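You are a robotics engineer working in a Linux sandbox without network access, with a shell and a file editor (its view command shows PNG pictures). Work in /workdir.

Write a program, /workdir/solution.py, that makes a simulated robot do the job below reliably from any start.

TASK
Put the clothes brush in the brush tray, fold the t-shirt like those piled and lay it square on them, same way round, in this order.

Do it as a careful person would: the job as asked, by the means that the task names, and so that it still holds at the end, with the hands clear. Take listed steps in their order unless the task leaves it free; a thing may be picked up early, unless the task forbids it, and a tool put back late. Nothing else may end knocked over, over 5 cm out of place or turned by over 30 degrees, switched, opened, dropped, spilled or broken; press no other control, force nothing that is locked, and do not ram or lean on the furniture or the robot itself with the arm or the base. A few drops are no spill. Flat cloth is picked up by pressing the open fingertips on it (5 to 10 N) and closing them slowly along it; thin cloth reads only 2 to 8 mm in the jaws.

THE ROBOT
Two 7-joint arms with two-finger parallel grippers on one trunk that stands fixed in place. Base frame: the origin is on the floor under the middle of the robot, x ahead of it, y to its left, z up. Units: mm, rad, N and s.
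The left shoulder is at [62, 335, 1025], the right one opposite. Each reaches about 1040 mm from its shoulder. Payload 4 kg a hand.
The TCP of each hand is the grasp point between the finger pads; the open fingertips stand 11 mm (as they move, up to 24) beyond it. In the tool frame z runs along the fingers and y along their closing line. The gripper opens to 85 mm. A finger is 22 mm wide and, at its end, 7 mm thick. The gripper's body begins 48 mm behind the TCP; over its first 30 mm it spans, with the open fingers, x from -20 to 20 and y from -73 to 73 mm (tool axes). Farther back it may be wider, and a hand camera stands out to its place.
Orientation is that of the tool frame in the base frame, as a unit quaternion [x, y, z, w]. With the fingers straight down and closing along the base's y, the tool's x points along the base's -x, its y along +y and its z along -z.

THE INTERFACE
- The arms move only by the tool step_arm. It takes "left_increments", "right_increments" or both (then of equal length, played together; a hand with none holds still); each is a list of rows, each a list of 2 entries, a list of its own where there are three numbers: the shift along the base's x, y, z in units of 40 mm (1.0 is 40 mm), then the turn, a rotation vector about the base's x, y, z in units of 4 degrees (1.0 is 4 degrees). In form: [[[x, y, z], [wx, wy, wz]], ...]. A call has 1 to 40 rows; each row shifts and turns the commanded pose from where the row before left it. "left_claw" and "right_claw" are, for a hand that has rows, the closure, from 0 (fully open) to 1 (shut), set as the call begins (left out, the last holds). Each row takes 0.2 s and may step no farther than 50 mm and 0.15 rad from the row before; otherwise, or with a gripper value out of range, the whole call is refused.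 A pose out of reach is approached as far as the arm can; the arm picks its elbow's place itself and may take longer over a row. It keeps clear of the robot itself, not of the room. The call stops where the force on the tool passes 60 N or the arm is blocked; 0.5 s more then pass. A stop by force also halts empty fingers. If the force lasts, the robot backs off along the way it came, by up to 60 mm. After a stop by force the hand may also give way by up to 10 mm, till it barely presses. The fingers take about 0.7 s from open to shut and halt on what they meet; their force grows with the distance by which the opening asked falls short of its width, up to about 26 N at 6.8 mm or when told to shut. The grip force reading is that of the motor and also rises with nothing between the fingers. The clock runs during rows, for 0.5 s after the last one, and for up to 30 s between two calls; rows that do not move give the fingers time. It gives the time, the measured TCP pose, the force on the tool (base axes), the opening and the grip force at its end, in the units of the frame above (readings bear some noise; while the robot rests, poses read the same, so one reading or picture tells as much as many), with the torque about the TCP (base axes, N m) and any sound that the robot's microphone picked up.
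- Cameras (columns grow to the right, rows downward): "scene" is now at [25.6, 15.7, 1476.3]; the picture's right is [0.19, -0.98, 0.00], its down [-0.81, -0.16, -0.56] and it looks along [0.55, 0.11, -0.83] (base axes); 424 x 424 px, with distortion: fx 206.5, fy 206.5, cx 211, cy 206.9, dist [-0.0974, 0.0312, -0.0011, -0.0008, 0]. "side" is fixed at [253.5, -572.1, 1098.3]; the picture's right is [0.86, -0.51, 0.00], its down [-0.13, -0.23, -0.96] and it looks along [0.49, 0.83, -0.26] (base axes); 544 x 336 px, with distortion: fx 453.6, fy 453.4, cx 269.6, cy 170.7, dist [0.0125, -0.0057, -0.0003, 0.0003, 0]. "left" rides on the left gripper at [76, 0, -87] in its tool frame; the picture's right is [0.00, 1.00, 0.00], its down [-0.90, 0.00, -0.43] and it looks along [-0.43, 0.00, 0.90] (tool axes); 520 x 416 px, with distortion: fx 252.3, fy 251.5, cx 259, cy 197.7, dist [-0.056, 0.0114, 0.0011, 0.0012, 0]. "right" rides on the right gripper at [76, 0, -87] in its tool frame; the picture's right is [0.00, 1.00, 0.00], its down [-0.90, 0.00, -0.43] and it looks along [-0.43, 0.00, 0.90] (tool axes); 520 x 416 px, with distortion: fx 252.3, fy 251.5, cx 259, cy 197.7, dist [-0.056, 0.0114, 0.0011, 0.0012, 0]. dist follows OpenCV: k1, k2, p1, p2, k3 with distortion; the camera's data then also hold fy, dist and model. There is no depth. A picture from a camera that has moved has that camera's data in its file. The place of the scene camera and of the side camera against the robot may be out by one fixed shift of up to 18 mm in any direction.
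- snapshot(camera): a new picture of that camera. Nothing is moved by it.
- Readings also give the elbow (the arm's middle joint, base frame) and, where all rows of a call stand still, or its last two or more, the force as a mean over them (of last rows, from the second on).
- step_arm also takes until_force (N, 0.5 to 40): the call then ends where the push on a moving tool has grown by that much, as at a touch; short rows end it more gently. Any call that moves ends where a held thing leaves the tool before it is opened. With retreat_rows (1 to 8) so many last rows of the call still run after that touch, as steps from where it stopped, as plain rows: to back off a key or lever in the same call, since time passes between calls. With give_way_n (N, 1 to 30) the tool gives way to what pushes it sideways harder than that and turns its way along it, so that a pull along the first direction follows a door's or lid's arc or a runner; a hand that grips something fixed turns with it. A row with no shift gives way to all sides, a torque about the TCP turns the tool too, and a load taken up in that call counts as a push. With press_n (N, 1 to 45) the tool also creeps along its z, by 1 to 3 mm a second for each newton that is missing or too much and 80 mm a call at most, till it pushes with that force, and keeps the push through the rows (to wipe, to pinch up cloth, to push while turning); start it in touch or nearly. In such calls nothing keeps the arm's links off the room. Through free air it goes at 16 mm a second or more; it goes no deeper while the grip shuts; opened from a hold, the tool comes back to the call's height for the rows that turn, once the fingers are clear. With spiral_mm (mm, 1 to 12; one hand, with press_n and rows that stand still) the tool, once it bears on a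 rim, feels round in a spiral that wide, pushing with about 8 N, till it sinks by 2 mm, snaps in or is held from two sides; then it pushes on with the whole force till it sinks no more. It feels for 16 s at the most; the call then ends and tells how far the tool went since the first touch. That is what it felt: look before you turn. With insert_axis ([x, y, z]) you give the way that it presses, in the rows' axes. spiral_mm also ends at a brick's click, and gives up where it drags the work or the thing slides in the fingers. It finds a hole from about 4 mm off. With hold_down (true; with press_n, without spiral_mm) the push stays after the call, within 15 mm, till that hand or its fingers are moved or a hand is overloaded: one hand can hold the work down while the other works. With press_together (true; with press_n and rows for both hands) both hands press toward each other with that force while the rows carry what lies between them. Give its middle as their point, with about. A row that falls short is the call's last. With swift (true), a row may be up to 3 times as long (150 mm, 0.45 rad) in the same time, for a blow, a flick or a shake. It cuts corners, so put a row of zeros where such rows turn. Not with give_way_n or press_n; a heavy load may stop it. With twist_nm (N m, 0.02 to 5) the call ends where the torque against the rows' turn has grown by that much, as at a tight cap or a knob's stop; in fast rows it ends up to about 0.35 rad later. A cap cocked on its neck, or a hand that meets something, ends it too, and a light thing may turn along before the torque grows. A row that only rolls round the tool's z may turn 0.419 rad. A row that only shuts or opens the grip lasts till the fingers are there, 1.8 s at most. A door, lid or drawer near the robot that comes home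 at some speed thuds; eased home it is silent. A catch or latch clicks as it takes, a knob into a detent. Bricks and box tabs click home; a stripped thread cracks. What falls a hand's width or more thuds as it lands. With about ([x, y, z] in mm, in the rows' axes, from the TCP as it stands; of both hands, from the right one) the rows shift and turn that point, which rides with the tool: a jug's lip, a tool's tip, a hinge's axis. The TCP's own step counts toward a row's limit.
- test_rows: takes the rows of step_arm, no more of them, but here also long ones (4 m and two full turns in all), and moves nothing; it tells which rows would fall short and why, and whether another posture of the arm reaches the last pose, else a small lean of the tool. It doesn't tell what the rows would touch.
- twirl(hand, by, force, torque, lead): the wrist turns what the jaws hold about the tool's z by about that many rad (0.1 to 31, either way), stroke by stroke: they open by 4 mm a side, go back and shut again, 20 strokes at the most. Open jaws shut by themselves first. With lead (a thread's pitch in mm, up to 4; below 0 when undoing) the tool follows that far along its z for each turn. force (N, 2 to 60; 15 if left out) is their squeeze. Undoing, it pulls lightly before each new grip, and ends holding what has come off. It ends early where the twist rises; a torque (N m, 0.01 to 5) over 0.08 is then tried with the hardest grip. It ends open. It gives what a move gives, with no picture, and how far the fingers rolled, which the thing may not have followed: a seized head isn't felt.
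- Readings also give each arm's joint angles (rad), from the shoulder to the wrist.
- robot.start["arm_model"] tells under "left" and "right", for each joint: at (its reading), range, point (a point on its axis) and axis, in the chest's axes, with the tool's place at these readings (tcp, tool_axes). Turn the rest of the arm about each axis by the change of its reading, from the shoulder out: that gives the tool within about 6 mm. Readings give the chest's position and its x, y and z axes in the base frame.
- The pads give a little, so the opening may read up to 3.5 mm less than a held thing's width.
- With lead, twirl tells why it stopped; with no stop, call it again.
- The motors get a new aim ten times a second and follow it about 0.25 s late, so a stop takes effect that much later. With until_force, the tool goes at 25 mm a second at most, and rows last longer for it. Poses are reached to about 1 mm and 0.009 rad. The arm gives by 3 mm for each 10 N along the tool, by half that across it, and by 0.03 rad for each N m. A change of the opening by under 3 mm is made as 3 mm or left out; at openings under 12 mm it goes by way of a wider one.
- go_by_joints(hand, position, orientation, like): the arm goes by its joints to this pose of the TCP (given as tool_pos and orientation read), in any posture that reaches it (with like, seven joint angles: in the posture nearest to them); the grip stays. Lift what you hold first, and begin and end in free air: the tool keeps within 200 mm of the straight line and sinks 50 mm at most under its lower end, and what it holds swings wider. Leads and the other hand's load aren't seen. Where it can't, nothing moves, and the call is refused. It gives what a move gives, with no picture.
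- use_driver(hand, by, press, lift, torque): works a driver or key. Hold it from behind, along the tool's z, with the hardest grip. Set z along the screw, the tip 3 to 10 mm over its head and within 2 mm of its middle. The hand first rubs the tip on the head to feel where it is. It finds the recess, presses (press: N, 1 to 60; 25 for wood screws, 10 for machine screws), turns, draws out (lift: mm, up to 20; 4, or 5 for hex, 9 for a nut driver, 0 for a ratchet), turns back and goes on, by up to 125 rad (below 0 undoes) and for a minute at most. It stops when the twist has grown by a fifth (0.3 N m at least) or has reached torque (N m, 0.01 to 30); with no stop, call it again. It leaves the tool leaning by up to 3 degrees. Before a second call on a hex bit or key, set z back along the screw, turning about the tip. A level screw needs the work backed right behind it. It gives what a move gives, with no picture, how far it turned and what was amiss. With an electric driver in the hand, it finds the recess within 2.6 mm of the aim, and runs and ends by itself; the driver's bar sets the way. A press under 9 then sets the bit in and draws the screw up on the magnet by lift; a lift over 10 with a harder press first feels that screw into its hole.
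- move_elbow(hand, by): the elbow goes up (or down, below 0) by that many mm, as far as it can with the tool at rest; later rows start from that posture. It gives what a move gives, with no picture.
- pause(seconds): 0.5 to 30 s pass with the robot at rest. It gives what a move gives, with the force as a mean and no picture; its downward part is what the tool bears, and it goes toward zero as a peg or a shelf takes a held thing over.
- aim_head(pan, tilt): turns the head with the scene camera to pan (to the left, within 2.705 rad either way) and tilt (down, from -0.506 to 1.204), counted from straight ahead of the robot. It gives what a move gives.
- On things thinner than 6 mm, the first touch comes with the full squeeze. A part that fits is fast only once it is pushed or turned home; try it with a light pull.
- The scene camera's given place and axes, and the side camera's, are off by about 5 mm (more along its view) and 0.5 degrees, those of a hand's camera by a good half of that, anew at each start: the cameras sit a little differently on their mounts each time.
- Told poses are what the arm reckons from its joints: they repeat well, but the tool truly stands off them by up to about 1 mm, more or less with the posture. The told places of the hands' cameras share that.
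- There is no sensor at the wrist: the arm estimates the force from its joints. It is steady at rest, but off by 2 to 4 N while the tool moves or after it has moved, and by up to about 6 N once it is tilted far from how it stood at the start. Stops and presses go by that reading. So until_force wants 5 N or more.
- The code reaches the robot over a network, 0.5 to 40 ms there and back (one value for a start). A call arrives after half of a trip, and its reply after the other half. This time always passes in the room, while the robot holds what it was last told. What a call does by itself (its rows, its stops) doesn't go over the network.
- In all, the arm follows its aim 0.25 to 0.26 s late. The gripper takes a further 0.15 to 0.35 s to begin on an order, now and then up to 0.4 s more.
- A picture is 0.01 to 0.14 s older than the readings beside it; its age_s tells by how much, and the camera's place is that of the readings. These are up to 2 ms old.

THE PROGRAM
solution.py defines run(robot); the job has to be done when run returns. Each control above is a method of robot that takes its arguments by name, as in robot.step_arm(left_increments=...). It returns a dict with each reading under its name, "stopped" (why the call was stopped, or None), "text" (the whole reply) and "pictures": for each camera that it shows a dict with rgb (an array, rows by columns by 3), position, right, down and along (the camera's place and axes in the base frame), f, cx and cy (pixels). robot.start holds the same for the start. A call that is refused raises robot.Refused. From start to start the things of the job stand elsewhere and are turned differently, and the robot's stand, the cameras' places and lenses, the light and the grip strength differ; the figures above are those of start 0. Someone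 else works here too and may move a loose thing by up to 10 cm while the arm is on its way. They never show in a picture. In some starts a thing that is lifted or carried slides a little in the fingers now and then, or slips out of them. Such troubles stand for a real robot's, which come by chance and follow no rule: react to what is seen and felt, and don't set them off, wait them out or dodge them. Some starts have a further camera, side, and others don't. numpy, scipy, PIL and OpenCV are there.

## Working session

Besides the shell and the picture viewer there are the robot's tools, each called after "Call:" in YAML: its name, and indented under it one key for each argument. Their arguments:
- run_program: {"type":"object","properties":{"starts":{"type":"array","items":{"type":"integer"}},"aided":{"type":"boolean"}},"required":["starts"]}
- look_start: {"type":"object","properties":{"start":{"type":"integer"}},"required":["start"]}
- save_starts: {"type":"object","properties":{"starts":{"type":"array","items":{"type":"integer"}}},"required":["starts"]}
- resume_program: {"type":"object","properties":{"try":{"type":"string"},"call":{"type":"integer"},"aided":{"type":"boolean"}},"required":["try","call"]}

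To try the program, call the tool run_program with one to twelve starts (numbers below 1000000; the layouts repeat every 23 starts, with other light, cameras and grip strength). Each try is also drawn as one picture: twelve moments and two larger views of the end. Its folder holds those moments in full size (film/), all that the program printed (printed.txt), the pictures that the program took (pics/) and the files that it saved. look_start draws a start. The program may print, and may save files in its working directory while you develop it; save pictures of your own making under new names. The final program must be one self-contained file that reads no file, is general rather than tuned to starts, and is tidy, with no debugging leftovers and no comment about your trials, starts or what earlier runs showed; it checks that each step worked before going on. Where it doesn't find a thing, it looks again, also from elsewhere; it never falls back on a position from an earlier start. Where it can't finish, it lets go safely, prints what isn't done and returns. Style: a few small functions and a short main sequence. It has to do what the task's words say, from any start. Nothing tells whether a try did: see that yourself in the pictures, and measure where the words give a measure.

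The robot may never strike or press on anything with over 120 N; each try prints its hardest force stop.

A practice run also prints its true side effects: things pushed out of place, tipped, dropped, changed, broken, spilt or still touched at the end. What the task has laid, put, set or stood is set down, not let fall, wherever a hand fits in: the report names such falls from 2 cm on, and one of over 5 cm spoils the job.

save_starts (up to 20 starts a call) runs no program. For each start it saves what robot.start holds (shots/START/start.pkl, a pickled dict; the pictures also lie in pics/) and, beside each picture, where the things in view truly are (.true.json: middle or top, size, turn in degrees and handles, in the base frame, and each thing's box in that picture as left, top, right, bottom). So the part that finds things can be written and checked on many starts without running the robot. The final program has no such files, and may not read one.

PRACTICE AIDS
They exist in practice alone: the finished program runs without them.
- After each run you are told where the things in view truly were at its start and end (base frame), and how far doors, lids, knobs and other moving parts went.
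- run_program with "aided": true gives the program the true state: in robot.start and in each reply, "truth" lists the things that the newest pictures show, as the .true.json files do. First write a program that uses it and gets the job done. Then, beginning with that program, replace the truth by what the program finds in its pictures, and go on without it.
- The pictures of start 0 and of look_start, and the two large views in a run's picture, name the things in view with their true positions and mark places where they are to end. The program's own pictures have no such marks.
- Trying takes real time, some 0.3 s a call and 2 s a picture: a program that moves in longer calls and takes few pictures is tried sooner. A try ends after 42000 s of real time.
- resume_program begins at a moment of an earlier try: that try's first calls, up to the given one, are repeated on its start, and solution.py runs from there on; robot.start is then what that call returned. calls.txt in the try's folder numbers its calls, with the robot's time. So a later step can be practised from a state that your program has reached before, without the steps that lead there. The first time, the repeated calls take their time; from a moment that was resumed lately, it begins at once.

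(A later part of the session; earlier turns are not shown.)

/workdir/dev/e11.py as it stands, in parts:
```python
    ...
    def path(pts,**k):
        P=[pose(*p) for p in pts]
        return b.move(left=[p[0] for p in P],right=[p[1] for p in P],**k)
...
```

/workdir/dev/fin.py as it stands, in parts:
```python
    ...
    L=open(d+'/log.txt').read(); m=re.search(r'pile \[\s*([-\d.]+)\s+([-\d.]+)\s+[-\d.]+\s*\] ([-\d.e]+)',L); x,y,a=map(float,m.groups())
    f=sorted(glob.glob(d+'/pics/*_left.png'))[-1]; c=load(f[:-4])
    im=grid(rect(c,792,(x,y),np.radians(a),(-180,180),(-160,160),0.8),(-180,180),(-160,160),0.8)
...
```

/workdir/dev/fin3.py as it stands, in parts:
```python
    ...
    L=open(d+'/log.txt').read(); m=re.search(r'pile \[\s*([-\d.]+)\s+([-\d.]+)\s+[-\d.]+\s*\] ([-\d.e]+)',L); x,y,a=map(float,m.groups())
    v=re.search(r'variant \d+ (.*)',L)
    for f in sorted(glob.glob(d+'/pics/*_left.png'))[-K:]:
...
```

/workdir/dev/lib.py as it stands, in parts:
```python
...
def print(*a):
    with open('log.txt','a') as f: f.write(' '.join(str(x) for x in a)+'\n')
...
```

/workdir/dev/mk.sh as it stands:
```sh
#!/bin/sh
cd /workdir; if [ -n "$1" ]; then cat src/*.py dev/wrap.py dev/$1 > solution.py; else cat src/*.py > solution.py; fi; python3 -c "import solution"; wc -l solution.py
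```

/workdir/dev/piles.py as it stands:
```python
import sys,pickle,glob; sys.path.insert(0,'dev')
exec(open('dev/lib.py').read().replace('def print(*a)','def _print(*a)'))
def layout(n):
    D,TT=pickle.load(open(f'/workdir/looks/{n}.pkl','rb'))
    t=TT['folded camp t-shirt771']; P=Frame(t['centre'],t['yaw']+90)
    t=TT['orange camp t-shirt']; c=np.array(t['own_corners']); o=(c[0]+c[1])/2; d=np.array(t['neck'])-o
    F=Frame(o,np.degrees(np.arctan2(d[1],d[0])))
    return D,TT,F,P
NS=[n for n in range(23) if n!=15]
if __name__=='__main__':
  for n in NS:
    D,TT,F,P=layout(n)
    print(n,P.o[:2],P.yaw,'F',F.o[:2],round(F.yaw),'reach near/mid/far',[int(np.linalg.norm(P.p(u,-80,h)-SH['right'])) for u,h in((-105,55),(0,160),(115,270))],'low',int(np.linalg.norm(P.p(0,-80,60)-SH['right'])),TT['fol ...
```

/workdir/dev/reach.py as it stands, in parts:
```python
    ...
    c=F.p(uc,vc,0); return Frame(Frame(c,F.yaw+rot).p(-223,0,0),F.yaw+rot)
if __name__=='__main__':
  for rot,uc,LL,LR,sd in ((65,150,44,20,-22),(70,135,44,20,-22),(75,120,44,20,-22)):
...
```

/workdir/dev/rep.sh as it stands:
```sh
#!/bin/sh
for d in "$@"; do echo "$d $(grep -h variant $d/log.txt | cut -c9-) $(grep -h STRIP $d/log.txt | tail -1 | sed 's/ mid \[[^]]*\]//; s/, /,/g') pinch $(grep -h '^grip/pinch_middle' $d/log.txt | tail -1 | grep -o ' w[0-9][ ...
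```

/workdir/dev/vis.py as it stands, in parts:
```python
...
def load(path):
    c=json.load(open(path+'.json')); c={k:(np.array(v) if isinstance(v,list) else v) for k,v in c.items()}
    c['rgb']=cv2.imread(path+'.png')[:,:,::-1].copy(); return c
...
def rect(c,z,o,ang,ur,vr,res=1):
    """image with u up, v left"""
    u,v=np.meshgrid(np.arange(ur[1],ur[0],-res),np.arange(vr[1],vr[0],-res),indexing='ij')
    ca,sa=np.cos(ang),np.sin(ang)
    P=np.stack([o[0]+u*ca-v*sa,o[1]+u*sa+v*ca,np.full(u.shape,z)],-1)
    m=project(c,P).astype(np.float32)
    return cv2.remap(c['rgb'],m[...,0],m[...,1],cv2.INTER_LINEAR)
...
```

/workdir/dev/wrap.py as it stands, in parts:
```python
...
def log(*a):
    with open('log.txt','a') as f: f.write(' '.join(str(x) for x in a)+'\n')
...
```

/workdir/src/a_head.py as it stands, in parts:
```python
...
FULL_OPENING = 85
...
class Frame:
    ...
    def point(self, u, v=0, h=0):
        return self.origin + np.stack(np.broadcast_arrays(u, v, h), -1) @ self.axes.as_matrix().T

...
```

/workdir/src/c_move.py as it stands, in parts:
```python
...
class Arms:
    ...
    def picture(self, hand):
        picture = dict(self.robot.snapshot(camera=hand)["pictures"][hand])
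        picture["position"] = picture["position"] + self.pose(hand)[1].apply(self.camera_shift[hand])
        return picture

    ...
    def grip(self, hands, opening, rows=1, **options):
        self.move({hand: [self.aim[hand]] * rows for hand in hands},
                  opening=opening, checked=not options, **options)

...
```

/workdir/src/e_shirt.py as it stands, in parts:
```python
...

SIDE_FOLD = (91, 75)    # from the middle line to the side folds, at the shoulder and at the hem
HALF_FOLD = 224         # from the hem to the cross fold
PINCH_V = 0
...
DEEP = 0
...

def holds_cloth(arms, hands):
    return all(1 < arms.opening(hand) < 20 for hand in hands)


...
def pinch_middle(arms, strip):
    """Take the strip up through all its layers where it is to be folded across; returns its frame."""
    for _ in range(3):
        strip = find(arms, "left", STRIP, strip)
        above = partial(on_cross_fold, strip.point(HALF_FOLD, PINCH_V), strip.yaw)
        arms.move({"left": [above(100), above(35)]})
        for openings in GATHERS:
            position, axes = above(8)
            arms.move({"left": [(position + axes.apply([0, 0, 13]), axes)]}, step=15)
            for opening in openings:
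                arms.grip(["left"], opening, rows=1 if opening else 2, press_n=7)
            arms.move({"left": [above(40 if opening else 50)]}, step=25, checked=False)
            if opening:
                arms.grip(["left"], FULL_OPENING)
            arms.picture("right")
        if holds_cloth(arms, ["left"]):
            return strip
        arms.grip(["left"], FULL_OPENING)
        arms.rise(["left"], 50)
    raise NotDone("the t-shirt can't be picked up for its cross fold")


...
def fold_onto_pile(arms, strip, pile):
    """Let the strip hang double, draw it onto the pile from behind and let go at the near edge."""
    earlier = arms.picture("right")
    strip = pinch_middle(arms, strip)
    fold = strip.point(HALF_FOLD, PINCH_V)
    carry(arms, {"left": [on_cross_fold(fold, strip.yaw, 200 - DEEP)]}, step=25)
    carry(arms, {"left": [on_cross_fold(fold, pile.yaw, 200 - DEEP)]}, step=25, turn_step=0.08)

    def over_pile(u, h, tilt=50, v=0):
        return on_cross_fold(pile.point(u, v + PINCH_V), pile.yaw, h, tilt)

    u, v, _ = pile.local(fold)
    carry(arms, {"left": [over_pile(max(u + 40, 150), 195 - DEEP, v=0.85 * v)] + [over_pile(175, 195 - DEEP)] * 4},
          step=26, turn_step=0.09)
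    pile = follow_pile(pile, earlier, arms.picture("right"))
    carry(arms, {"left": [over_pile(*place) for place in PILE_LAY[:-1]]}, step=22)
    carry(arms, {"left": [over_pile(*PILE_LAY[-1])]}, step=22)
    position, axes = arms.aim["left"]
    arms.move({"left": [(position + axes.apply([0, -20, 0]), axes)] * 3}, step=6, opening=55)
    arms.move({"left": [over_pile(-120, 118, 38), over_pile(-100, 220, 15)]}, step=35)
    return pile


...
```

```bash
cd /workdir; cp -r src src_bak1; python3 - <<'E'
import re
p='src/e_shirt.py'; s=open(p).read()
a=s.index('SIDE_FOLD = '); b=s.index('def holds_cloth')
s=s[:a]+'''SIDE_FOLD = (87, 82)    # from the middle line to the side folds, at the shoulder and at the hem
HALF_FOLD = 220         # from the hem to the cross fold
# The hands' way as they lay the hanging shirt down: (v, h) at the shoulder, (v, h) at the hem, tilt.
SIDE_LAY = [((-45, 338), (-45, 335), -22), ((74, 215), (83, 189), 0), ((65, 133), (70, 125), 10),
            ((17, 60), (16, 57), 0), ((-54, 12), (-51, 12), 0)]
# The fingers gather the strip twice: first into a ridge across its width, then into the jaws.
GATHERS = [(64, 42, 20), (64, 42, 0)]
HANG_HEIGHT = 168
# The hand's way as it draws the hanging strip onto the pile from behind: u, h.
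PILE_LAY = [(110, 168), (75, 153), (44, 122), (12, 100), (-47, 60)]


'''+s[b:]
s=s.replace('strip.point(HALF_FOLD, PINCH_V)','strip.point(HALF_FOLD)').replace('v + PINCH_V','v').replace('200 - DEEP','HANG_HEIGHT + 5').replace('195 - DEEP','HANG_HEIGHT')
s=s.replace('''                arms.grip(["left"], FULL_OPENING)
            arms.picture("right")
''','''                arms.grip(["left"], FULL_OPENING)
''')
open(p,'w').write(s)
E
dev/mk.sh; ls runs | tail -3; ls runs/$(ls runs | tail -1); cat dev/vis.py; cat dev/fin2.py; cat dev/hang.py; cat dev/seq.py; nproc
```

```text
506 solution.py
027_start3
027_start6
027_start8
calls.txt
film
film.png
log.txt
pics
printed.txt
solution.py
import numpy as np, cv2, json
def load(path):
    c=json.load(open(path+'.json')); c={k:(np.array(v) if isinstance(v,list) else v) for k,v in c.items()}
    c['rgb']=cv2.imread(path+'.png')[:,:,::-1].copy(); return c
def project(c,P):
    d=np.asarray(P,float)-c['position']; z=d@c['along']; x=d@c['right']/z; y=d@c['down']/z
    k1,k2,p1,p2,k3=c['dist']; r=x*x+y*y; g=1+k1*r+k2*r*r+k3*r**3
    u=c['f']*(x*g+2*p1*x*y+p2*(r+2*x*x))+c['cx']; v=c['fy']*(y*g+p1*(r+2*y*y)+2*p2*x*y)+c['cy']
    bad=(z<1)|(r>3)
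    return np.stack([np.where(bad,-1e3,u),np.where(bad,-1e3,v)],-1)
def rect(c,z,o,ang,ur,vr,res=1):
    """image with u up, v left"""
    u,v=np.meshgrid(np.arange(ur[1],ur[0],-res),np.arange(vr[1],vr[0],-res),indexing='ij')
    ca,sa=np.cos(ang),np.sin(ang)
    P=np.stack([o[0]+u*ca-v*sa,o[1]+u*sa+v*ca,np.full(u.shape,z)],-1)
    m=project(c,P).astype(np.float32)
    return cv2.remap(c['rgb'],m[...,0],m[...,1],cv2.INTER_LINEAR)
def grid(im,ur,vr,res=1,step=50):
    im=im[:,:,::-1].copy(); ov=im.copy()
    for u in range(int(np.ceil(ur[0]/step))*step,int(ur[1]),step):
        r=int((ur[1]-u)/res); cv2.line(ov,(0,r),(im.shape[1],r),(255,255,255),1); cv2.putText(im,str(u),(2,r-2),0,0.35,(0,255,255),1)
    for v in range(int(np.ceil(vr[0]/step))*step,int(vr[1]),step):
        r=int((vr[1]-v)/res); cv2.line(ov,(r,0),(r,im.shape[0]),(255,255,255),1); cv2.putText(im,str(v),(r+2,10),0,0.35,(0,255,255),1)
    return cv2.addWeighted(im,0.8,ov,0.2,0)
import sys,glob,re,numpy as np,cv2
sys.path.insert(0,'dev'); from vis import *
out=sys.argv[1]; ims=[]
for d in sys.argv[2:]:
    L=open(d+'/log.txt').read(); m=re.search(r'pile \[\s*([-\d.]+)\s+([-\d.]+)\s+[-\d.]+\s*\] ([-\d.e]+)',L); x,y,a=map(float,m.groups())
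    f=sorted(glob.glob(d+'/pics/*_right.png'))[-1]; c=load(f[:-4])
    u,v=project(c,[x,y,780]).astype(int)
    im=c['rgb'][max(0,v-45):v+35,u-65:u+65,::-1]; im=cv2.resize(im,(400,246),interpolation=cv2.INTER_CUBIC)
    cv2.putText(im,d[5:],(150,25),0,0.5,(255,255,255),1)
    ims.append(im)
while len(ims)%4: ims.append(ims[0]*0)
cv2.imwrite(out,np.vstack([np.hstack(ims[i:i+4]) for i in range(0,len(ims),4)]))
import sys,glob,re,numpy as np,cv2
sys.path.insert(0,'dev'); from vis import *
out=sys.argv[1]; k=int(sys.argv[2]); ims=[]
for d in sys.argv[3:]:
    L=open(d+'/log.txt').read(); m=re.search(r'pile \[\s*([-\d.]+)\s+([-\d.]+)\s+[-\d.]+\s*\] ([-\d.e]+)',L); x,y,a=map(float,m.groups()); a=np.radians(a)
    f=sorted(glob.glob(d+'/pics/*_right.png'))[k]; c=load(f[:-4])
    u,v=project(c,[x+175*np.cos(a),y+175*np.sin(a),860]).astype(int)
    im=c['rgb'][max(0,v-50):v+50,u-42:u+42,::-1]; im=cv2.resize(im,(266,316),interpolation=cv2.INTER_CUBIC)
    cv2.putText(im,d[5:],(5,15),0,0.5,(255,255,255),1)
    ims.append(im)
while len(ims)%6: ims.append(ims[0]*0)
cv2.imwrite(out,np.vstack([np.hstack(ims[i:i+6]) for i in range(0,len(ims),6)]))
import sys,glob,re,numpy as np,cv2,os
sys.path.insert(0,'dev'); from vis import *
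# crops round the orange things
out=sys.argv[1]; cols=int(sys.argv[2]); ims=[]
for f in sys.argv[3:]:
    im=cv2.imread(f); a=im.astype(float); m=((a[...,1]<0.62*a[...,2])&(a[...,2]>50)).astype(np.uint8)
    m=cv2.morphologyEx(m,cv2.MORPH_OPEN,np.ones((3,3))); ys,xs=np.nonzero(m)
    if len(xs)<20: xs=np.array([0,im.shape[1]]); ys=np.array([0,im.shape[0]])
    cx,cy=(xs.min()+xs.max())/2,(ys.min()+ys.max())/2; w=max(np.ptp(xs),np.ptp(ys)*4/3)+30; k=400/w
    im=cv2.warpAffine(im,np.array([[k,0,200-k*cx],[0,k,150-k*cy]]),(400,300),flags=cv2.INTER_CUBIC)
    cv2.putText(im,f.split('/')[1]+' '+os.path.basename(f)[:-4],(4,14),0,0.45,(0,255,255),1); ims.append(im)
while len(ims)%cols: ims.append(ims[0]*0)
cv2.imwrite(out,np.vstack([np.hstack(ims[i:i+cols]) for i in range(0,len(ims),cols)]))
2
```

Call:
run_program:
  starts: [2300,2311,2314,2305,2309,900007]

```text
start 2300: the program ran to its end; ended at 148 s after 87 calls; force stops 0; side effects: none; picture: runs/028_start2300/film.png
truly, at the start (base frame, mm): clothes brush middle [692.0, 77.0, 754.0], turned 13.0 degrees; brush tray top [717.0, -78.0, 744.0], turned 9.0 degrees; orange camp t-shirt middle [704.0, 292.0, 742.0], its own corners (two of the hem, then the upper outer ends) [[441.0, 403.0, 742.0], [515.0, 78.0, 742.0], [872.0, 71.0, 743.0], [760.0, 563.0, 743.0]], the middle of its top edge [901.0, 337.0, 742.0], 100% lying open; folded camp t-shirt middle [538.0, 631.0, 771.0], turned -90.0 degrees; folded camp t-shirt middle [537.0, 620.0, 750.0], turned -92.0 degrees
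truly, at the end (base frame, mm): clothes brush middle [717.0, -77.0, 758.0], turned 8.0 degrees; brush tray top [717.0, -78.0, 744.0], turned 9.0 degrees; orange camp t-shirt middle [532.0, 638.0, 795.0], its own corners (two of the hem, then the upper outer ends) [[634.0, 657.0, 808.0], [654.0, 620.0, 791.0], [541.0, 701.0, 797.0], [559.0, 583.0, 793.0]], the middle of its top edge [627.0, 655.0, 808.0], 26% lying open; folded camp t-shirt middle [538.0, 631.0, 771.0], turned -90.0 degrees; folded camp t-shirt middle [537.0, 620.0, 750.0], turned -92.0 degrees; brush tray middle [717.0, -78.0, 754.0], turned 9.0 degrees

start 2311: the program ran to its end; ended at 148 s after 89 calls; force stops 0; side effects: none; picture: runs/028_start2311/film.png
truly, at the start (base frame, mm): clothes brush middle [670.0, -102.0, 754.0], turned -3.0 degrees; brush tray top [715.0, -234.0, 744.0], turned -19.0 degrees; orange camp t-shirt middle [751.0, 144.0, 742.0], its own corners (two of the hem, then the upper outer ends) [[501.0, 282.0, 742.0], [540.0, -49.0, 742.0], [895.0, -94.0, 743.0], [835.0, 408.0, 743.0]], the middle of its top edge [952.0, 167.0, 742.0], 100% lying open; brush tray middle [715.0, -234.0, 754.0], turned -19.0 degrees; folded camp t-shirt middle [630.0, 507.0, 771.0], turned -103.0 degrees; folded camp t-shirt middle [626.0, 501.0, 750.0], turned -105.0 degrees
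truly, at the end (base frame, mm): clothes brush middle [716.0, -234.0, 758.0], turned -19.0 degrees; brush tray top [715.0, -234.0, 744.0], turned -19.0 degrees; orange camp t-shirt middle [631.0, 506.0, 798.0], its own corners (two of the hem, then the upper outer ends) [[735.0, 483.0, 804.0], [734.0, 472.0, 793.0], [659.0, 531.0, 801.0], [644.0, 444.0, 793.0]], the middle of its top edge [726.0, 486.0, 812.0], 24% lying open; folded camp t-shirt middle [630.0, 507.0, 771.0], turned -103.0 degrees; folded camp t-shirt middle [626.0, 501.0, 750.0], turned -105.0 degrees; brush tray middle [715.0, -234.0, 754.0], turned -19.0 degrees

start 2314: the program ran to its end; ended at 157 s after 89 calls; force stops 0; side effects: none; picture: runs/028_start2314/film.png
truly, at the start (base frame, mm): clothes brush middle [688.0, -88.0, 754.0], turned 13.0 degrees; brush tray top [720.0, -232.0, 744.0], turned -34.0 degrees; orange camp t-shirt middle [760.0, 140.0, 742.0], its own corners (two of the hem, then the upper outer ends) [[531.0, 310.0, 742.0], [526.0, -23.0, 742.0], [871.0, -114.0, 743.0], [879.0, 391.0, 743.0]], the middle of its top edge [963.0, 137.0, 742.0], 100% lying open; brush tray middle [720.0, -232.0, 754.0], turned -34.0 degrees
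truly, at the end (base frame, mm): clothes brush middle [722.0, -234.0, 758.0], turned -33.0 degrees; brush tray top [720.0, -232.0, 744.0], turned -34.0 degrees; orange camp t-shirt middle [656.0, 518.0, 798.0], its own corners (two of the hem, then the upper outer ends) [[758.0, 529.0, 802.0], [783.0, 504.0, 791.0], [677.0, 584.0, 800.0], [677.0, 463.0, 795.0]], the middle of its top edge [757.0, 527.0, 805.0], 24% lying open; folded camp t-shirt middle [658.0, 522.0, 771.0], turned -86.0 degrees; folded camp t-shirt middle [660.0, 517.0, 750.0], turned -88.0 degrees; brush tray middle [720.0, -232.0, 754.0], turned -34.0 degrees

start 2305: the program ran to its end; ended at 150 s after 87 calls; force stops 0; side effects: none; picture: runs/028_start2305/film.png
truly, at the start (base frame, mm): clothes brush middle [650.0, -92.0, 754.0], turned -6.0 degrees; brush tray top [682.0, -252.0, 744.0], turned -4.0 degrees; orange camp t-shirt middle [744.0, 159.0, 742.0], its own corners (two of the hem, then the upper outer ends) [[491.0, 291.0, 742.0], [539.0, -39.0, 742.0], [894.0, -75.0, 743.0], [822.0, 425.0, 743.0]], the middle of its top edge [945.0, 187.0, 742.0], 100% lying open; brush tray middle [682.0, -252.0, 754.0], turned -4.0 degrees; folded camp t-shirt middle [656.0, 536.0, 771.0], turned -79.0 degrees; folded camp t-shirt middle [657.0, 528.0, 750.0], turned -82.0 degrees
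truly, at the end (base frame, mm): clothes brush middle [683.0, -253.0, 758.0], turned -4.0 degrees; brush tray top [682.0, -252.0, 744.0], turned -4.0 degrees; orange camp t-shirt middle [646.0, 534.0, 797.0], its own corners (two of the hem, then the upper outer ends) [[758.0, 584.0, 801.0], [748.0, 548.0, 800.0], [665.0, 566.0, 798.0], [620.0, 499.0, 791.0]], the middle of its top edge [745.0, 569.0, 805.0], 23% lying open; folded camp t-shirt middle [656.0, 536.0, 771.0], turned -79.0 degrees; folded camp t-shirt middle [657.0, 528.0, 750.0], turned -82.0 degrees; brush tray middle [682.0, -252.0, 754.0], turned -4.0 degrees

start 2309: the program ran to its end; ended at 158 s after 89 calls; force stops 0; side effects: none; picture: runs/028_start2309/film.png
truly, at the start (base frame, mm): clothes brush middle [579.0, -31.0, 754.0], turned -4.0 degrees; brush tray top [695.0, -195.0, 744.0], turned -14.0 degrees; orange camp t-shirt middle [737.0, 196.0, 742.0], its own corners (two of the hem, then the upper outer ends) [[494.0, 345.0, 742.0], [518.0, 13.0, 742.0], [870.0, -48.0, 743.0], [834.0, 456.0, 743.0]], the middle of its top edge [940.0, 210.0, 742.0], 100% lying open; brush tray middle [695.0, -195.0, 754.0], turned -14.0 degrees
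truly, at the end (base frame, mm): clothes brush middle [696.0, -195.0, 758.0], turned -16.0 degrees; brush tray top [695.0, -195.0, 744.0], turned -14.0 degrees; orange camp t-shirt middle [631.0, 570.0, 796.0], its own corners (two of the hem, then the upper outer ends) [[736.0, 556.0, 808.0], [735.0, 557.0, 799.0], [657.0, 601.0, 801.0], [657.0, 503.0, 792.0]], the middle of its top edge [728.0, 565.0, 812.0], 23% lying open; folded camp t-shirt middle [637.0, 567.0, 771.0], turned -99.0 degrees; folded camp t-shirt middle [634.0, 557.0, 750.0], turned -101.0 degrees; brush tray middle [695.0, -195.0, 754.0], turned -14.0 degrees

start 900007: the program ran to its end; ended at 155 s after 87 calls; force stops 0; side effects: none; picture: runs/028_start900007/film.png
truly, at the start (base frame, mm): clothes brush middle [655.0, -91.0, 754.0], turned 2.0 degrees; brush tray top [654.0, -212.0, 744.0], turned -10.0 degrees; orange camp t-shirt middle [738.0, 186.0, 742.0], its own corners (two of the hem, then the upper outer ends) [[495.0, 336.0, 742.0], [519.0, 4.0, 742.0], [870.0, -57.0, 743.0], [835.0, 446.0, 743.0]], the middle of its top edge [940.0, 201.0, 742.0], 100% lying open; brush tray middle [654.0, -212.0, 754.0], turned -10.0 degrees; folded camp t-shirt middle [687.0, 576.0, 771.0], turned -105.0 degrees; folded camp t-shirt middle [682.0, 570.0, 750.0], turned -108.0 degrees
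truly, at the end (base frame, mm): clothes brush middle [656.0, -212.0, 758.0], turned -10.0 degrees; brush tray top [654.0, -212.0, 744.0], turned -10.0 degrees; orange camp t-shirt middle [681.0, 577.0, 796.0], its own corners (two of the hem, then the upper outer ends) [[776.0, 553.0, 805.0], [792.0, 542.0, 793.0], [719.0, 626.0, 800.0], [688.0, 507.0, 795.0]], the middle of its top edge [775.0, 541.0, 805.0], 25% lying open; folded camp t-shirt middle [687.0, 576.0, 771.0], turned -105.0 degrees; folded camp t-shirt middle [682.0, 570.0, 750.0], turned -108.0 degrees; brush tray middle [654.0, -212.0, 754.0], turned -10.0 degrees
```

```bash
cd /workdir; python3 dev/piles.py | cut -c1-60; python3 -c "print(900007%23)"
```

```text
0 [538. 631.] 0.0 F [478.  240.5] 13 reach near/mid/far [987
1 [612. 612.] 4.0 F [514.  182.5] 4 reach near/mid/far [997,
2 [645. 635.] 17.0 F [519.5 249.5] 2 reach near/mid/far [102
3 [650. 598.] 27.0 F [527.5 159. ] 9 reach near/mid/far [998
4 [627. 575.] 13.0 F [503.  154.5] 11 reach near/mid/far [96
5 [656. 536.] 11.0 F [515. 126.] 8 reach near/mid/far [951, 
6 [555. 557.] 27.0 F [509.5 177. ] 13 reach near/mid/far [91
7 [679. 577.] 4.0 F [529.5 203.5] 2 reach near/mid/far [1000
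8 [676. 617.] -9.0 F [502.5 186. ] 5 reach near/mid/far [104
9 [637. 567.] -9.0 F [506. 179.] 4 reach near/mid/far [983, 
10 [563. 695.] 7.0 F [503. 311.] 10 reach near/mid/far [1047
11 [630. 507.] -13.0 F [520.5 116.5] 7 reach near/mid/far [9
12 [648. 581.] -3.0 F [519. 157.] 8 reach near/mid/far [994,
13 [691. 628.] -8.0 F [504.5 185.5] 6 reach near/mid/far [10
14 [658. 522.] 4.0 F [528.5 143.5] -1 reach near/mid/far [94
16 [627. 537.] -1.0 F [525. 169.] 3 reach near/mid/far [945,
17 [687. 576.] -15.0 F [507. 170.] 4 reach near/mid/far [102
18 [690. 614.] -21.0 F [535.5 202.5] 0 reach near/mid/far [1
19 [682. 546.] 32.0 F [515.  116.5] 8 reach near/mid/far [97
20 [636. 602.] 9.0 F [500.5 200.5] 8 reach near/mid/far [997
21 [704. 580.] 8.0 F [517. 136.] 9 reach near/mid/far [1014,
22 [591. 711.] 11.0 F [493. 249.] 13 reach near/mid/far [107
17
```

View /workdir/runs/028_start2309/film.png

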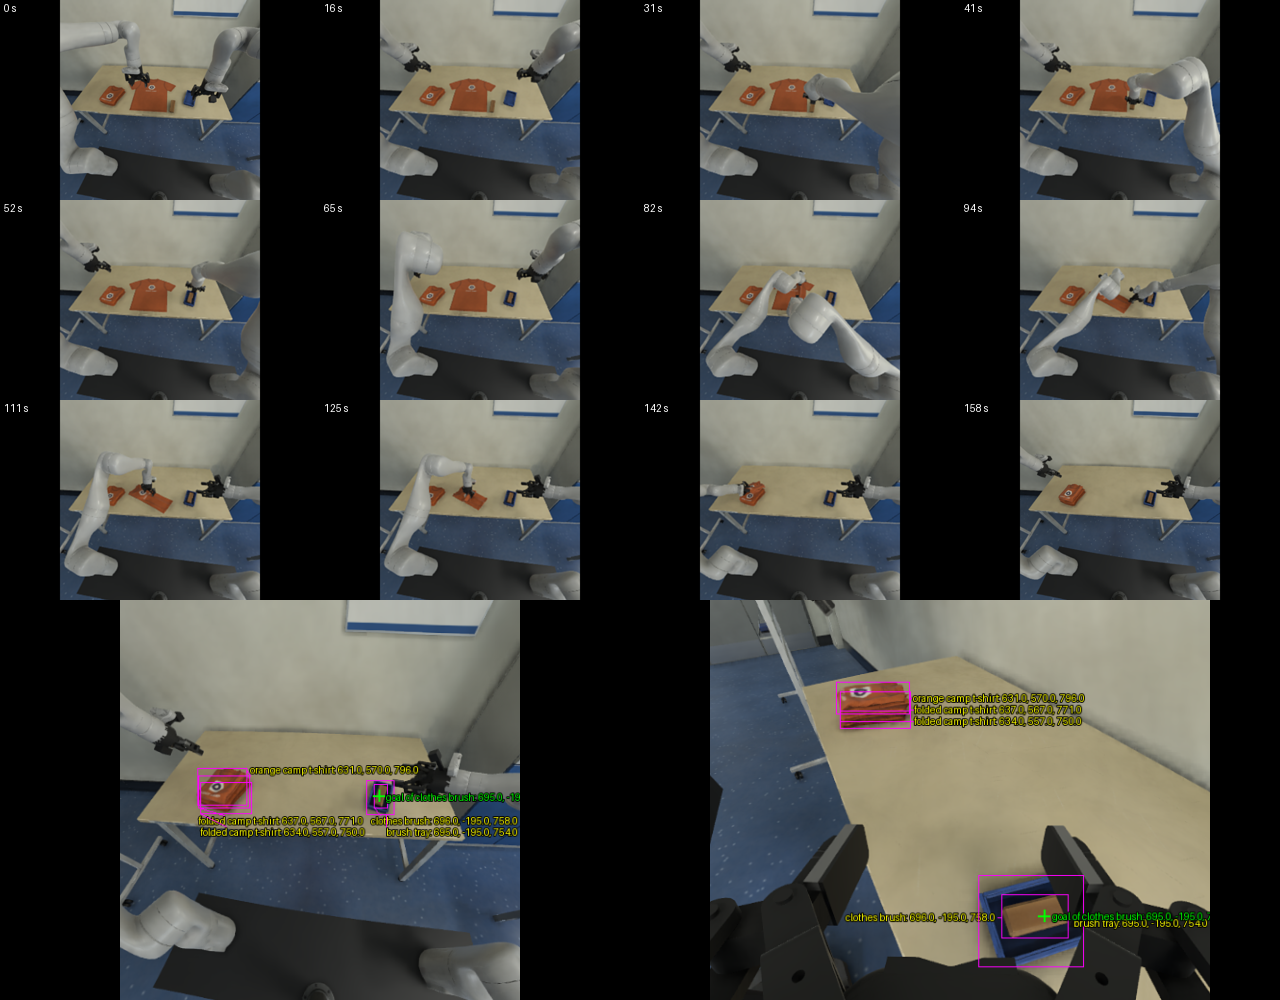

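```bash
cd /workdir; cat > dev/fin4.py <<'E'
import sys,glob,re,numpy as np,cv2,os,pickle
sys.path.insert(0,'dev'); from vis import *
# fin4 out cols k dirs : last k left pictures of each, rectified on the true pile
def pile(d):
    n=int(d.split('start')[1])%23
    if n==15:
        L=open(d+'/log.txt').read(); m=re.search(r'pile \[\s*([-\d.]+)\s+([-\d.]+)\s+[-\d.]+\s*\] ([-\d.e]+)',L); return (n,*map(float,m.groups()))
    t=pickle.load(open(f'/workdir/looks/{n}.pkl','rb'))[1]['folded camp t-shirt771']; return n,t['centre'][0],t['centre'][1],t['yaw']+90
if __name__=='__main__':
  out=sys.argv[1]; cols=int(sys.argv[2]); K=int(sys.argv[3]); ims=[]
  for d in sys.argv[4:]:
    n,x,y,a=pile(d); v=re.search(r'variant \d+ (.*)',open(d+'/log.txt').read()) if os.path.exists(d+'/log.txt') else None
    for f in sorted(glob.glob(d+'/pics/*_left.png'))[-K:]:
        c=load(f[:-4]); im=rect(c,797,(x,y),np.radians(a),(-150,160),(-133,133),1.0)[...,::-1].copy()
        cv2.rectangle(im,(int(133-94.5),int(160-114.5)),(int(133+94.5),int(160+114.5)),(0,255,0),1)
        cv2.putText(im,d[5:].replace('start','')+' L%d '%n+(v.group(1).replace(' ','') if v else ''),(4,14),0,0.42,(255,255,255),1)
        ims.append(im)
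  while len(ims)%cols: ims.append(ims[0]*0)
  cv2.imwrite(out,np.vstack([np.hstack(ims[i:i+cols]) for i in range(0,len(ims),cols)]))
E
python3 dev/fin4.py pics/f.png 3 1 runs/028_*; cat runs/028_*/printed.txt; ls runs | grep -E 'start(15|38|61)$'; ls shots
```

```text
011_start15
0
1
10
11
12
13
14
15
16
17
18
19
2
20
21
22
3
4
5
6
7
8
9
```

View /workdir/pics/f.png

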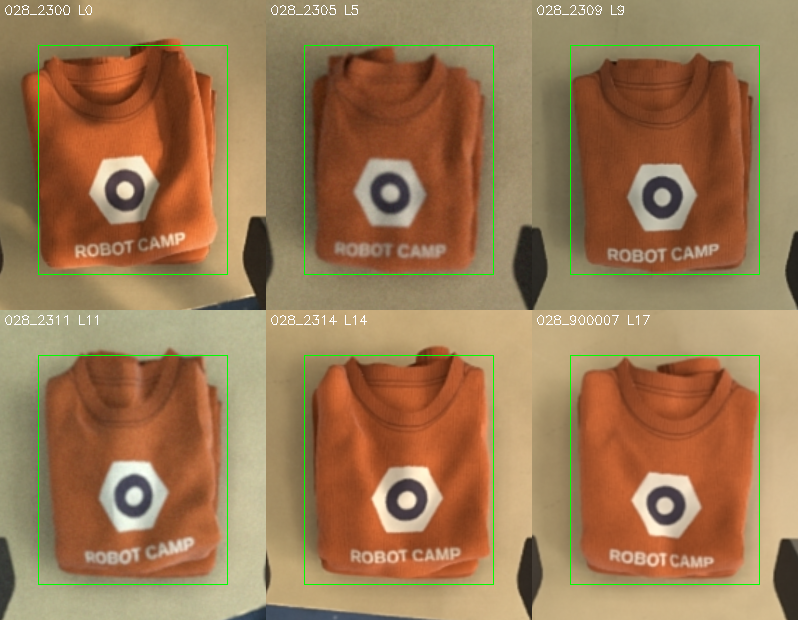

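```bash
cd /workdir; grep -h FINAL runs/027_start3/log.txt; dev/rep.sh runs/027_*; cut -c1-150 runs/027_start3/log.txt | tail -52
```

```text
FINAL {'name': 'orange camp t-shirt', 'centre': [649.0, 597.0, 799.0], 'corners': [[784.0, 611.0, 793.0], [723.0, 707.0, 785.0], [534.0, 621.0, 795.0], [623.0, 491.0, 820.0]], 'top_z': 831.0, 'own_corners': [[747.0, 645.0, 807.0], [756.0, 649.0, 792.0], [653.0, 610.0, 808.0], [691.0, 543.0, 793.0]], 'lies_open': 0.23, 'neck': [730.0, 648.0, 808.0]}
runs/027_start0 0 (90, 88, (64, 45))   STRIP w [172,171,172,172,175,173,179] u -1 479 logo 2.9 flaps [[7,7,2],[8,-24,2],[349,27,5],[343,-70,1],[431,0,2]] 763.0 pinch  w7.6 
         truth own_corners,[[110,-8,61],[111,-62,61],[13,38,57],[29,-63,55]] neck,[97,6,66] centre,[-1,-4,56] 823.0 0.24   see pile 0.77 [539. 623.] 1.0 err [ 1.1 -4. ] 2.0
runs/027_start10 10 (90, 88, (64, 42, 20))   STRIP w [161,165,169,174,172,175,173] u 2 479 logo -2.5 flaps [[13,-3,2],[-1,-19,2],[344,15,5],[343,-59,1],[421,-6,4]] 768.0 pinch  w8.1 
         truth own_corners,[[107,15,69],[127,-28,51],[11,31,59],[23,-50,52]] neck,[96,-5,73] centre,[-1,4,56] 823.0 0.25   see pile 0.74 [567. 697.] 6.0 err [4.2 1.5] -1.0
runs/027_start11 11 (90, 88, (64, 45))   STRIP w [191,181,169,166,165,161,151] u 0 479 logo 0.2 flaps [[-1,42,2],[4,-29,5],[341,31,5],[295,-10,1],[425,18,2]] 767.0 pinch  w7.4 
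         truth own_corners,[[129,20,53],[131,-24,48],[21,36,55],[18,-68,60]] neck,[92,13,68] centre,[5,-3,56] 819.0 0.24   see pile 0.78 [630. 505.] -11.0 err [ 0.4 -1.9] 2.0
runs/027_start13 13 (90, 88, (64, 45))   STRIP w [172,172,172,175,174,177,180] u -1 439 logo 2.5 flaps [[7,10,2],[8,-27,2],[348,26,5],[339,-68,1],[431,-1,2]] 764.0 pinch  w7.1 
         truth own_corners,[[108,15,55],[122,-56,42],[19,36,55],[21,-64,43]] neck,[93,-10,75] centre,[0,0,58] 824.0 0.24   see pile 0.8 [694. 626.] -7.5 err [ 3.5 -3.5] 0.5
runs/027_start14 14 (87, 82, (64, 45))   STRIP w [177,165,160,155,160,154,146] u 1 438 logo 2.1 flaps [[3,26,2],[11,-41,2],[345,36,7],[297,-19,1],[421,28,5]] 771.0 pinch  w8.5 
         truth own_corners,[[116,7,60],[118,-31,66],[22,40,60],[-7,-56,50]] neck,[89,14,63] centre,[-3,-3,56] 819.0 0.24   see pile 0.77 [657. 520.] 2.5 err [-1.   0.1] -0.5
runs/027_start18 18 (87, 82, (64, 45))   STRIP w [158,162,171,173,173,171,171] u 2 438 logo -5.0 flaps [[9,2,2],[2,-12,2],[340,57,9],[332,-46,1],[429,-4,2]] 766.0 pinch  w7.6 
         truth own_corners,[[110,-4,68],[119,-15,56],[11,64,65],[18,-44,51]] neck,[95,2,68] centre,[-1,3,56] 821.0 0.26   see pile 0.74 [691. 617.] -20.5 err [-0.1  3.2] 0.5
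runs/027_start19 19 (87, 82, (64, 45))   STRIP w [171,173,174,177,173,174,168] u 3 479 logo -0.6 flaps [[4,15,2],[6,-20,1],[350,47,6],[330,-27,1],[427,11,2]] 764.0 pinch  w7.6 
         truth own_corners,[[118,29,54],[129,-26,43],[19,60,58],[35,-41,51]] neck,[92,21,67] centre,[4,3,56] 824.0 0.25   see pile 0.75 [687. 548.] 31.5 err [ 5.3 -1. ] -0.5
runs/027_start21 21 (87, 82, (64, 42, 20))   STRIP w [162,165,172,176,175,174,174] u 2 439 logo -1.1 flaps [[14,-1,2],[-1,-18,1],[341,57,12],[332,-53,1],[428,-10,2]] 765.0 pinch  w7.9 
         truth own_corners,[[89,0,56],[121,-24,52],[13,57,69],[9,-63,55]] neck,[92,-10,64] centre,[-6,1,60] 837.0 0.24   see pile 0.83 [706. 578.] 7.0 err [ 1.7 -2.3] -1.0
runs/027_start22 22 (87, 82, (64, 42, 20))   STRIP w [151,156,164,169,167,168,166] u 0 438 logo -6.5 flaps [[8,0,2],[5,-15,12],[342,47,7],[333,-51,1],[430,-3,2]] 765.0 pinch  w9.2 
         truth own_corners,[[99,16,58],[97,12,51],[13,49,61],[-1,-60,50]] neck,[88,-11,60] centre,[-12,3,58] 832.0 0.23   see pile 0.84 [595. 711.] 10.5 err [ 3.9 -0.8] -0.5
runs/027_start3 3 (90, 88, (64, 42, 20))   STRIP w [170,169,171,174,174,176,175] u -1 447 logo 2.7 flaps [[8,7,2],[2,-17,1],[339,4,5],[336,-66,1],[427,1,2]] 770.0 pinch  w8.2 
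         truth own_corners,[[108,-2,67],[118,-3,52],[8,9,68],[12,-68,53]] neck,[94,8,68] centre,[-1,0,59] 831.0 0.23   see pile 0.78 [652. 597.] 26.5 err [ 1.3 -1.8] -0.5
runs/027_start6 6 (87, 82, (64, 42, 20))   STRIP w [173,172,172,173,174,173,176] u -1 479 logo -5.6 flaps [[4,16,2],[2,-22,2],[343,59,10],[339,-59,1],[429,-5,2]] 765.0 pinch  w8.0 
         truth own_corners,[[99,15,63],[116,-6,50],[9,62,63],[12,-56,56]] neck,[87,-3,64] centre,[-8,1,58] 834.0 0.24   see pile 0.79 [557. 555.] 26.5 err [ 0.9 -2.7] -0.5
runs/027_start8 8 (90, 88, (64, 42, 20))   STRIP w [173,170,171,173,171,173,177] u -3 443 logo 3.1 flaps [[8,7,2],[2,-22,2],[344,4,5],[342,-70,1],[429,1,2]] 769.0 pinch  w8.7 
         truth own_corners,[[100,3,63],[104,-8,56],[14,18,56],[28,-62,52]] neck,[92,1,65] centre,[-6,0,56] 822.0 0.24   see pile 0.78 [680. 615.] -10.0 err [ 4.3 -1.3] -1.0
snap left picture look_from find
   truth ('own_corners', [[-313, -531, 2], [-300, -552, 1], [-84, -293, 5], [-35, -344, 1]]) ('neck', [-21, -231, 2]) ('centre', [-154, -374, 9]) 770.
  see folded strip 0.94 [616. -27.] 73.5 err [-5.1  5.3] -0.9
  STRIP w [170, 169, 171, 174, 174, 176, 175] mid [1.0, 0.5, -1.5, 0.0, 1.0, -1.0, -4.5] u -1 447 logo 2.7 flaps [[8, 7, 2], [2, -17, 1], [339, 4, 5],
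pinch_middle/fold_onto_pile t=111.6 wall=579  | l [678.8, 186.5, 800.9] F[-0.2, 1.0, -0.1] w85.1 g0.1 q[0.3, 1.0, 0.2, 1.0, -0.2, 1.1, 0.2]
pinch_middle/fold_onto_pile t=112.9 wall=591  | l [679.0, 186.4, 760.7] F[-1.1, -0.3, 0.6] w85.1 g0.1 q[0.3, 1.1, 0.2, 1.1, -0.2, 1.0, 0.2]
grip/pinch_middle t=114.4 wall=631  | l [681.8, 187.8, 763.0] F[-0.5, 1.7, 7.6] w64.0 g3.7 q[0.3, 1.1, 0.2, 1.1, -0.2, 1.0, 0.2]
grip/pinch_middle t=116.4 wall=682  | l [681.9, 187.8, 767.3] F[-1.3, 0.7, 10.4] w41.6 g2.3 q[0.3, 1.0, 0.2, 1.1, -0.2, 1.0, 0.2]
grip/pinch_middle t=117.9 wall=723  | l [681.1, 187.6, 769.8] F[-0.3, 1.1, 8.2] w20.5 g1.5 q[0.3, 1.0, 0.2, 1.1, -0.2, 1.1, 0.2]
pinch_middle/fold_onto_pile t=118.8 wall=744  | l [677.5, 186.5, 798.8] F[-0.6, 0.4, 0.3] w20.1 g0.2 q[0.3, 1.0, 0.2, 1.0, -0.2, 1.1, 0.2]
grip/pinch_middle t=120.6 wall=760  | l [677.0, 186.3, 798.5] F[-0.6, -1.2, 0.2] w85.1 g0.0 q[0.3, 1.0, 0.2, 1.0, -0.2, 1.1, 0.2]
snap right picture pinch_middle fold_onto_pile
   truth ('own_corners', [[-288, -515, 2], [-284, -530, 2], [-105, -316, 5], [-55, -366, 1]]) ('neck', [-44, -252, 2]) ('centre', [-158, -378, 11]) 78
pinch_middle/fold_onto_pile t=121.8 wall=776  | l [679.8, 187.5, 759.1] F[-1.9, 1.5, 1.0] w85.1 g1.0 q[0.3, 1.1, 0.2, 1.1, -0.2, 1.0, 0.2]
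grip/pinch_middle t=123.3 wall=820  | l [682.2, 189.3, 763.0] F[-0.7, 3.1, 8.7] w65.3 g3.9 q[0.3, 1.1, 0.2, 1.1, -0.2, 1.0, 0.2]
grip/pinch_middle t=124.8 wall=870  | l [682.2, 188.6, 767.9] F[0.8, 1.7, 9.4] w42.2 g2.9 q[0.3, 1.0, 0.2, 1.1, -0.2, 1.0, 0.2]
grip/pinch_middle t=127.7 wall=983  | l [681.3, 188.3, 770.5] F[-0.5, 2.0, 7.6] w8.2 g31.1 q[0.3, 1.0, 0.2, 1.1, -0.2, 1.0, 0.2]
pinch_middle/fold_onto_pile t=128.6 wall=1020  | l [677.7, 187.5, 808.0] F[-0.7, -1.1, -1.0] w7.9 g30.2 q[0.3, 1.0, 0.2, 1.0, -0.2, 1.1, 0.2]
snap right picture pinch_middle fold_onto_pile
   truth ('own_corners', [[-264, -488, 2], [-261, -504, 2], [-136, -353, 7], [-93, -409, 4]]) ('neck', [-67, -292, 2]) ('centre', [-164, -384, 30]) 84
fold_onto_pile/fold_onto_pile t=130.4 wall=1088  | l [679.6, 187.4, 937.7] F[-0.6, -0.9, -0.6] w7.9 g30.0 q[0.3, 0.9, 0.2, 0.8, -0.2, 1.4, 0.1]
fold_onto_pile/fold_onto_pile t=132.9 wall=1179  | l [679.4, 187.4, 937.7] F[-0.9, -1.4, -1.2] w7.9 g30.4 q[0.2, 0.9, 0.0, 0.8, -0.0, 1.4, 0.9]
fold_onto_pile/fold_onto_pile t=139.1 wall=1451  | l [786.8, 672.9, 924.3] F[-2.3, -0.9, -0.3] w7.9 g29.7 q[-0.4, 0.8, 0.0, 1.4, 0.4, 0.1, 1.1]
snap right picture fold_onto_pile fold_onto_pile
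   truth ('own_corners', [[206, -2, 8], [147, 7, 1], [196, 19, 122], [177, -55, 107]]) ('neck', [221, 24, 48]) ('centre', [179, 8, 123]) 948.0 0.13
follow 0.0
fold_onto_pile/fold_onto_pile t=141.7 wall=1572  | l [643.4, 595.5, 856.3] F[-1.3, -1.2, -2.0] w7.9 g30.0 q[-0.1, 0.7, 0.4, 2.0, 0.2, -0.5, 1.1]
fold_onto_pile/fold_onto_pile t=143.0 wall=1631  | l [591.7, 567.2, 816.3] F[-0.8, -0.3, -0.7] w7.9 g29.5 q[-0.0, 0.8, 0.4, 2.2, 0.2, -0.7, 1.1]
fold_onto_pile/fold_onto_pile t=144.7 wall=1684  | l [603.0, 573.3, 831.7] F[-1.3, -1.7, -0.5] w55.1 g0.0 q[-0.1, 0.8, 0.4, 2.2, 0.2, -0.6, 1.1]
fold_onto_pile/fold_onto_pile t=147.1 wall=1719  | l [556.4, 547.6, 984.6] F[-1.2, -1.1, -1.5] w54.8 g0.0 q[-0.5, 0.4, -0.2, 1.6, 0.2, 0.9, 1.3]
look_from/smooth_top t=150.2 wall=1724  | l [598.0, 569.1, 1041.8] F[-1.4, -0.2, -0.1] w84.8 g0.0 q[-0.3, 0.3, 0.2, 1.6, -0.0, 0.7, -0.1]
snap left picture look_from smooth_top
   truth ('own_corners', [[109, -4, 66], [118, -3, 51], [6, 10, 69], [11, -66, 54]]) ('neck', [91, 10, 69]) ('centre', [-3, -1, 61]) 835.0 0.23
smooth_top/smooth_top t=153.1 wall=1744  | l [693.5, 620.7, 820.7] F[0.7, 0.1, 2.2] w24.4 g0.1 q[-0.4, 1.2, 0.1, 0.6, -0.1, 1.4, -0.0]
smooth_top/smooth_top t=154.0 wall=1770  | l [693.5, 620.9, 817.3] F[-0.2, 0.0, 1.3] w45.2 g0.1 q[-0.4, 1.2, 0.1, 0.6, -0.1, 1.3, -0.0]
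smooth_top/smooth_top t=155.4 wall=1809  | l [693.8, 620.7, 813.4] F[-1.0, -0.3, -0.3] w65.3 g0.0 q[-0.4, 1.2, 0.1, 0.6, -0.1, 1.3, -0.0]
smooth_top/smooth_top t=156.9 wall=1847  | l [693.9, 620.7, 806.5] F[0.3, -0.7, 0.2] w85.1 g0.1 q[-0.4, 1.2, 0.1, 0.6, -0.1, 1.3, -0.0]
smooth_top/smooth_top t=158.0 wall=1871  | l [693.7, 621.4, 893.7] F[-0.7, 0.0, -0.7] w85.1 g0.1 q[-0.4, 1.1, 0.1, 0.5, -0.1, 1.5, -0.0]
look_from/smooth_top t=159.8 wall=1878  | l [597.0, 568.2, 1040.8] F[-1.6, -0.4, -1.3] w85.1 g0.0 q[-0.2, 0.3, 0.2, 1.6, -0.0, 0.7, -0.0]
snap left picture look_from smooth_top
   truth ('own_corners', [[108, -2, 67], [118, -2, 52], [9, 10, 68], [11, -66, 54]]) ('neck', [93, 10, 68]) ('centre', [-1, 0, 59]) 832.0 0.23
smooth_top t=162.8 wall=1894  | l [694.3, 630.0, 814.7] F[-1.7, -0.6, 0.8] w60.4 g0.1 q[-0.4, 1.2, 0.2, 0.6, -0.1, 1.3, 0.0]
smooth_top t=163.7 wall=1908  | l [698.3, 622.6, 814.1] F[-2.1, 0.5, -0.9] w60.4 g0.2 q[-0.4, 1.2, 0.2, 0.6, -0.1, 1.3, -0.0]
smooth_top t=164.8 wall=1921  | l [698.1, 622.4, 889.2] F[-0.6, -1.2, -0.4] w60.4 g0.0 q[-0.4, 1.1, 0.2, 0.5, -0.1, 1.5, -0.0]
dragged 11.124130685251167
snap right picture smooth_top
   truth ('own_corners', [[108, -2, 67], [118, -3, 52], [8, 9, 68], [12, -68, 53]]) ('neck', [94, 8, 68]) ('centre', [-1, 0, 59]) 831.0 0.23
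look_from/check_pile t=166.9 wall=1925  | l [598.3, 568.8, 1040.4] F[-1.2, -0.4, 0.0] w85.1 g0.0 q[-0.3, 0.3, 0.2, 1.6, -0.0, 0.7, -0.0]
snap left picture look_from check_pile
   truth ('own_corners', [[108, -2, 67], [118, -3, 52], [8, 9, 68], [12, -68, 53]]) ('neck', [94, 8, 68]) ('centre', [-1, 0, 59]) 831.0 0.23
FINAL {'name': 'orange camp t-shirt', 'centre': [649.0, 597.0, 799.0], 'corners': [[784.0, 611.0, 793.0], [723.0, 707.0, 785.0], [534.0, 621.0, 795.0]
  see pile 0.78 [652. 597.] 26.5 err [ 1.3 -1.8] -0.5
```

```bash
cd /workdir; python3 dev/fin2.py pics/s.png runs/027_start{8,3,10,21,22,6,13,18}; tail -22 runs/028_start2300/calls.txt | cut -c1-150
```

```text
66 108.7 s step_arm
67 110.2 s step_arm
68 111.4 s step_arm
69 113.5 s step_arm
70 115.0 s step_arm
71 118.4 s step_arm
72 119.3 s step_arm
73 121.2 s step_arm
74 125.1 s step_arm
75 130.6 s step_arm
76 130.6 s snapshot
77 132.9 s step_arm
78 134.2 s step_arm
79 135.9 s step_arm
80 137.9 s step_arm
81 141.8 s step_arm
82 143.2 s step_arm
83 144.2 s step_arm
84 145.6 s step_arm
85 146.7 s step_arm
86 148.3 s step_arm
87 148.3 s snapshot
```

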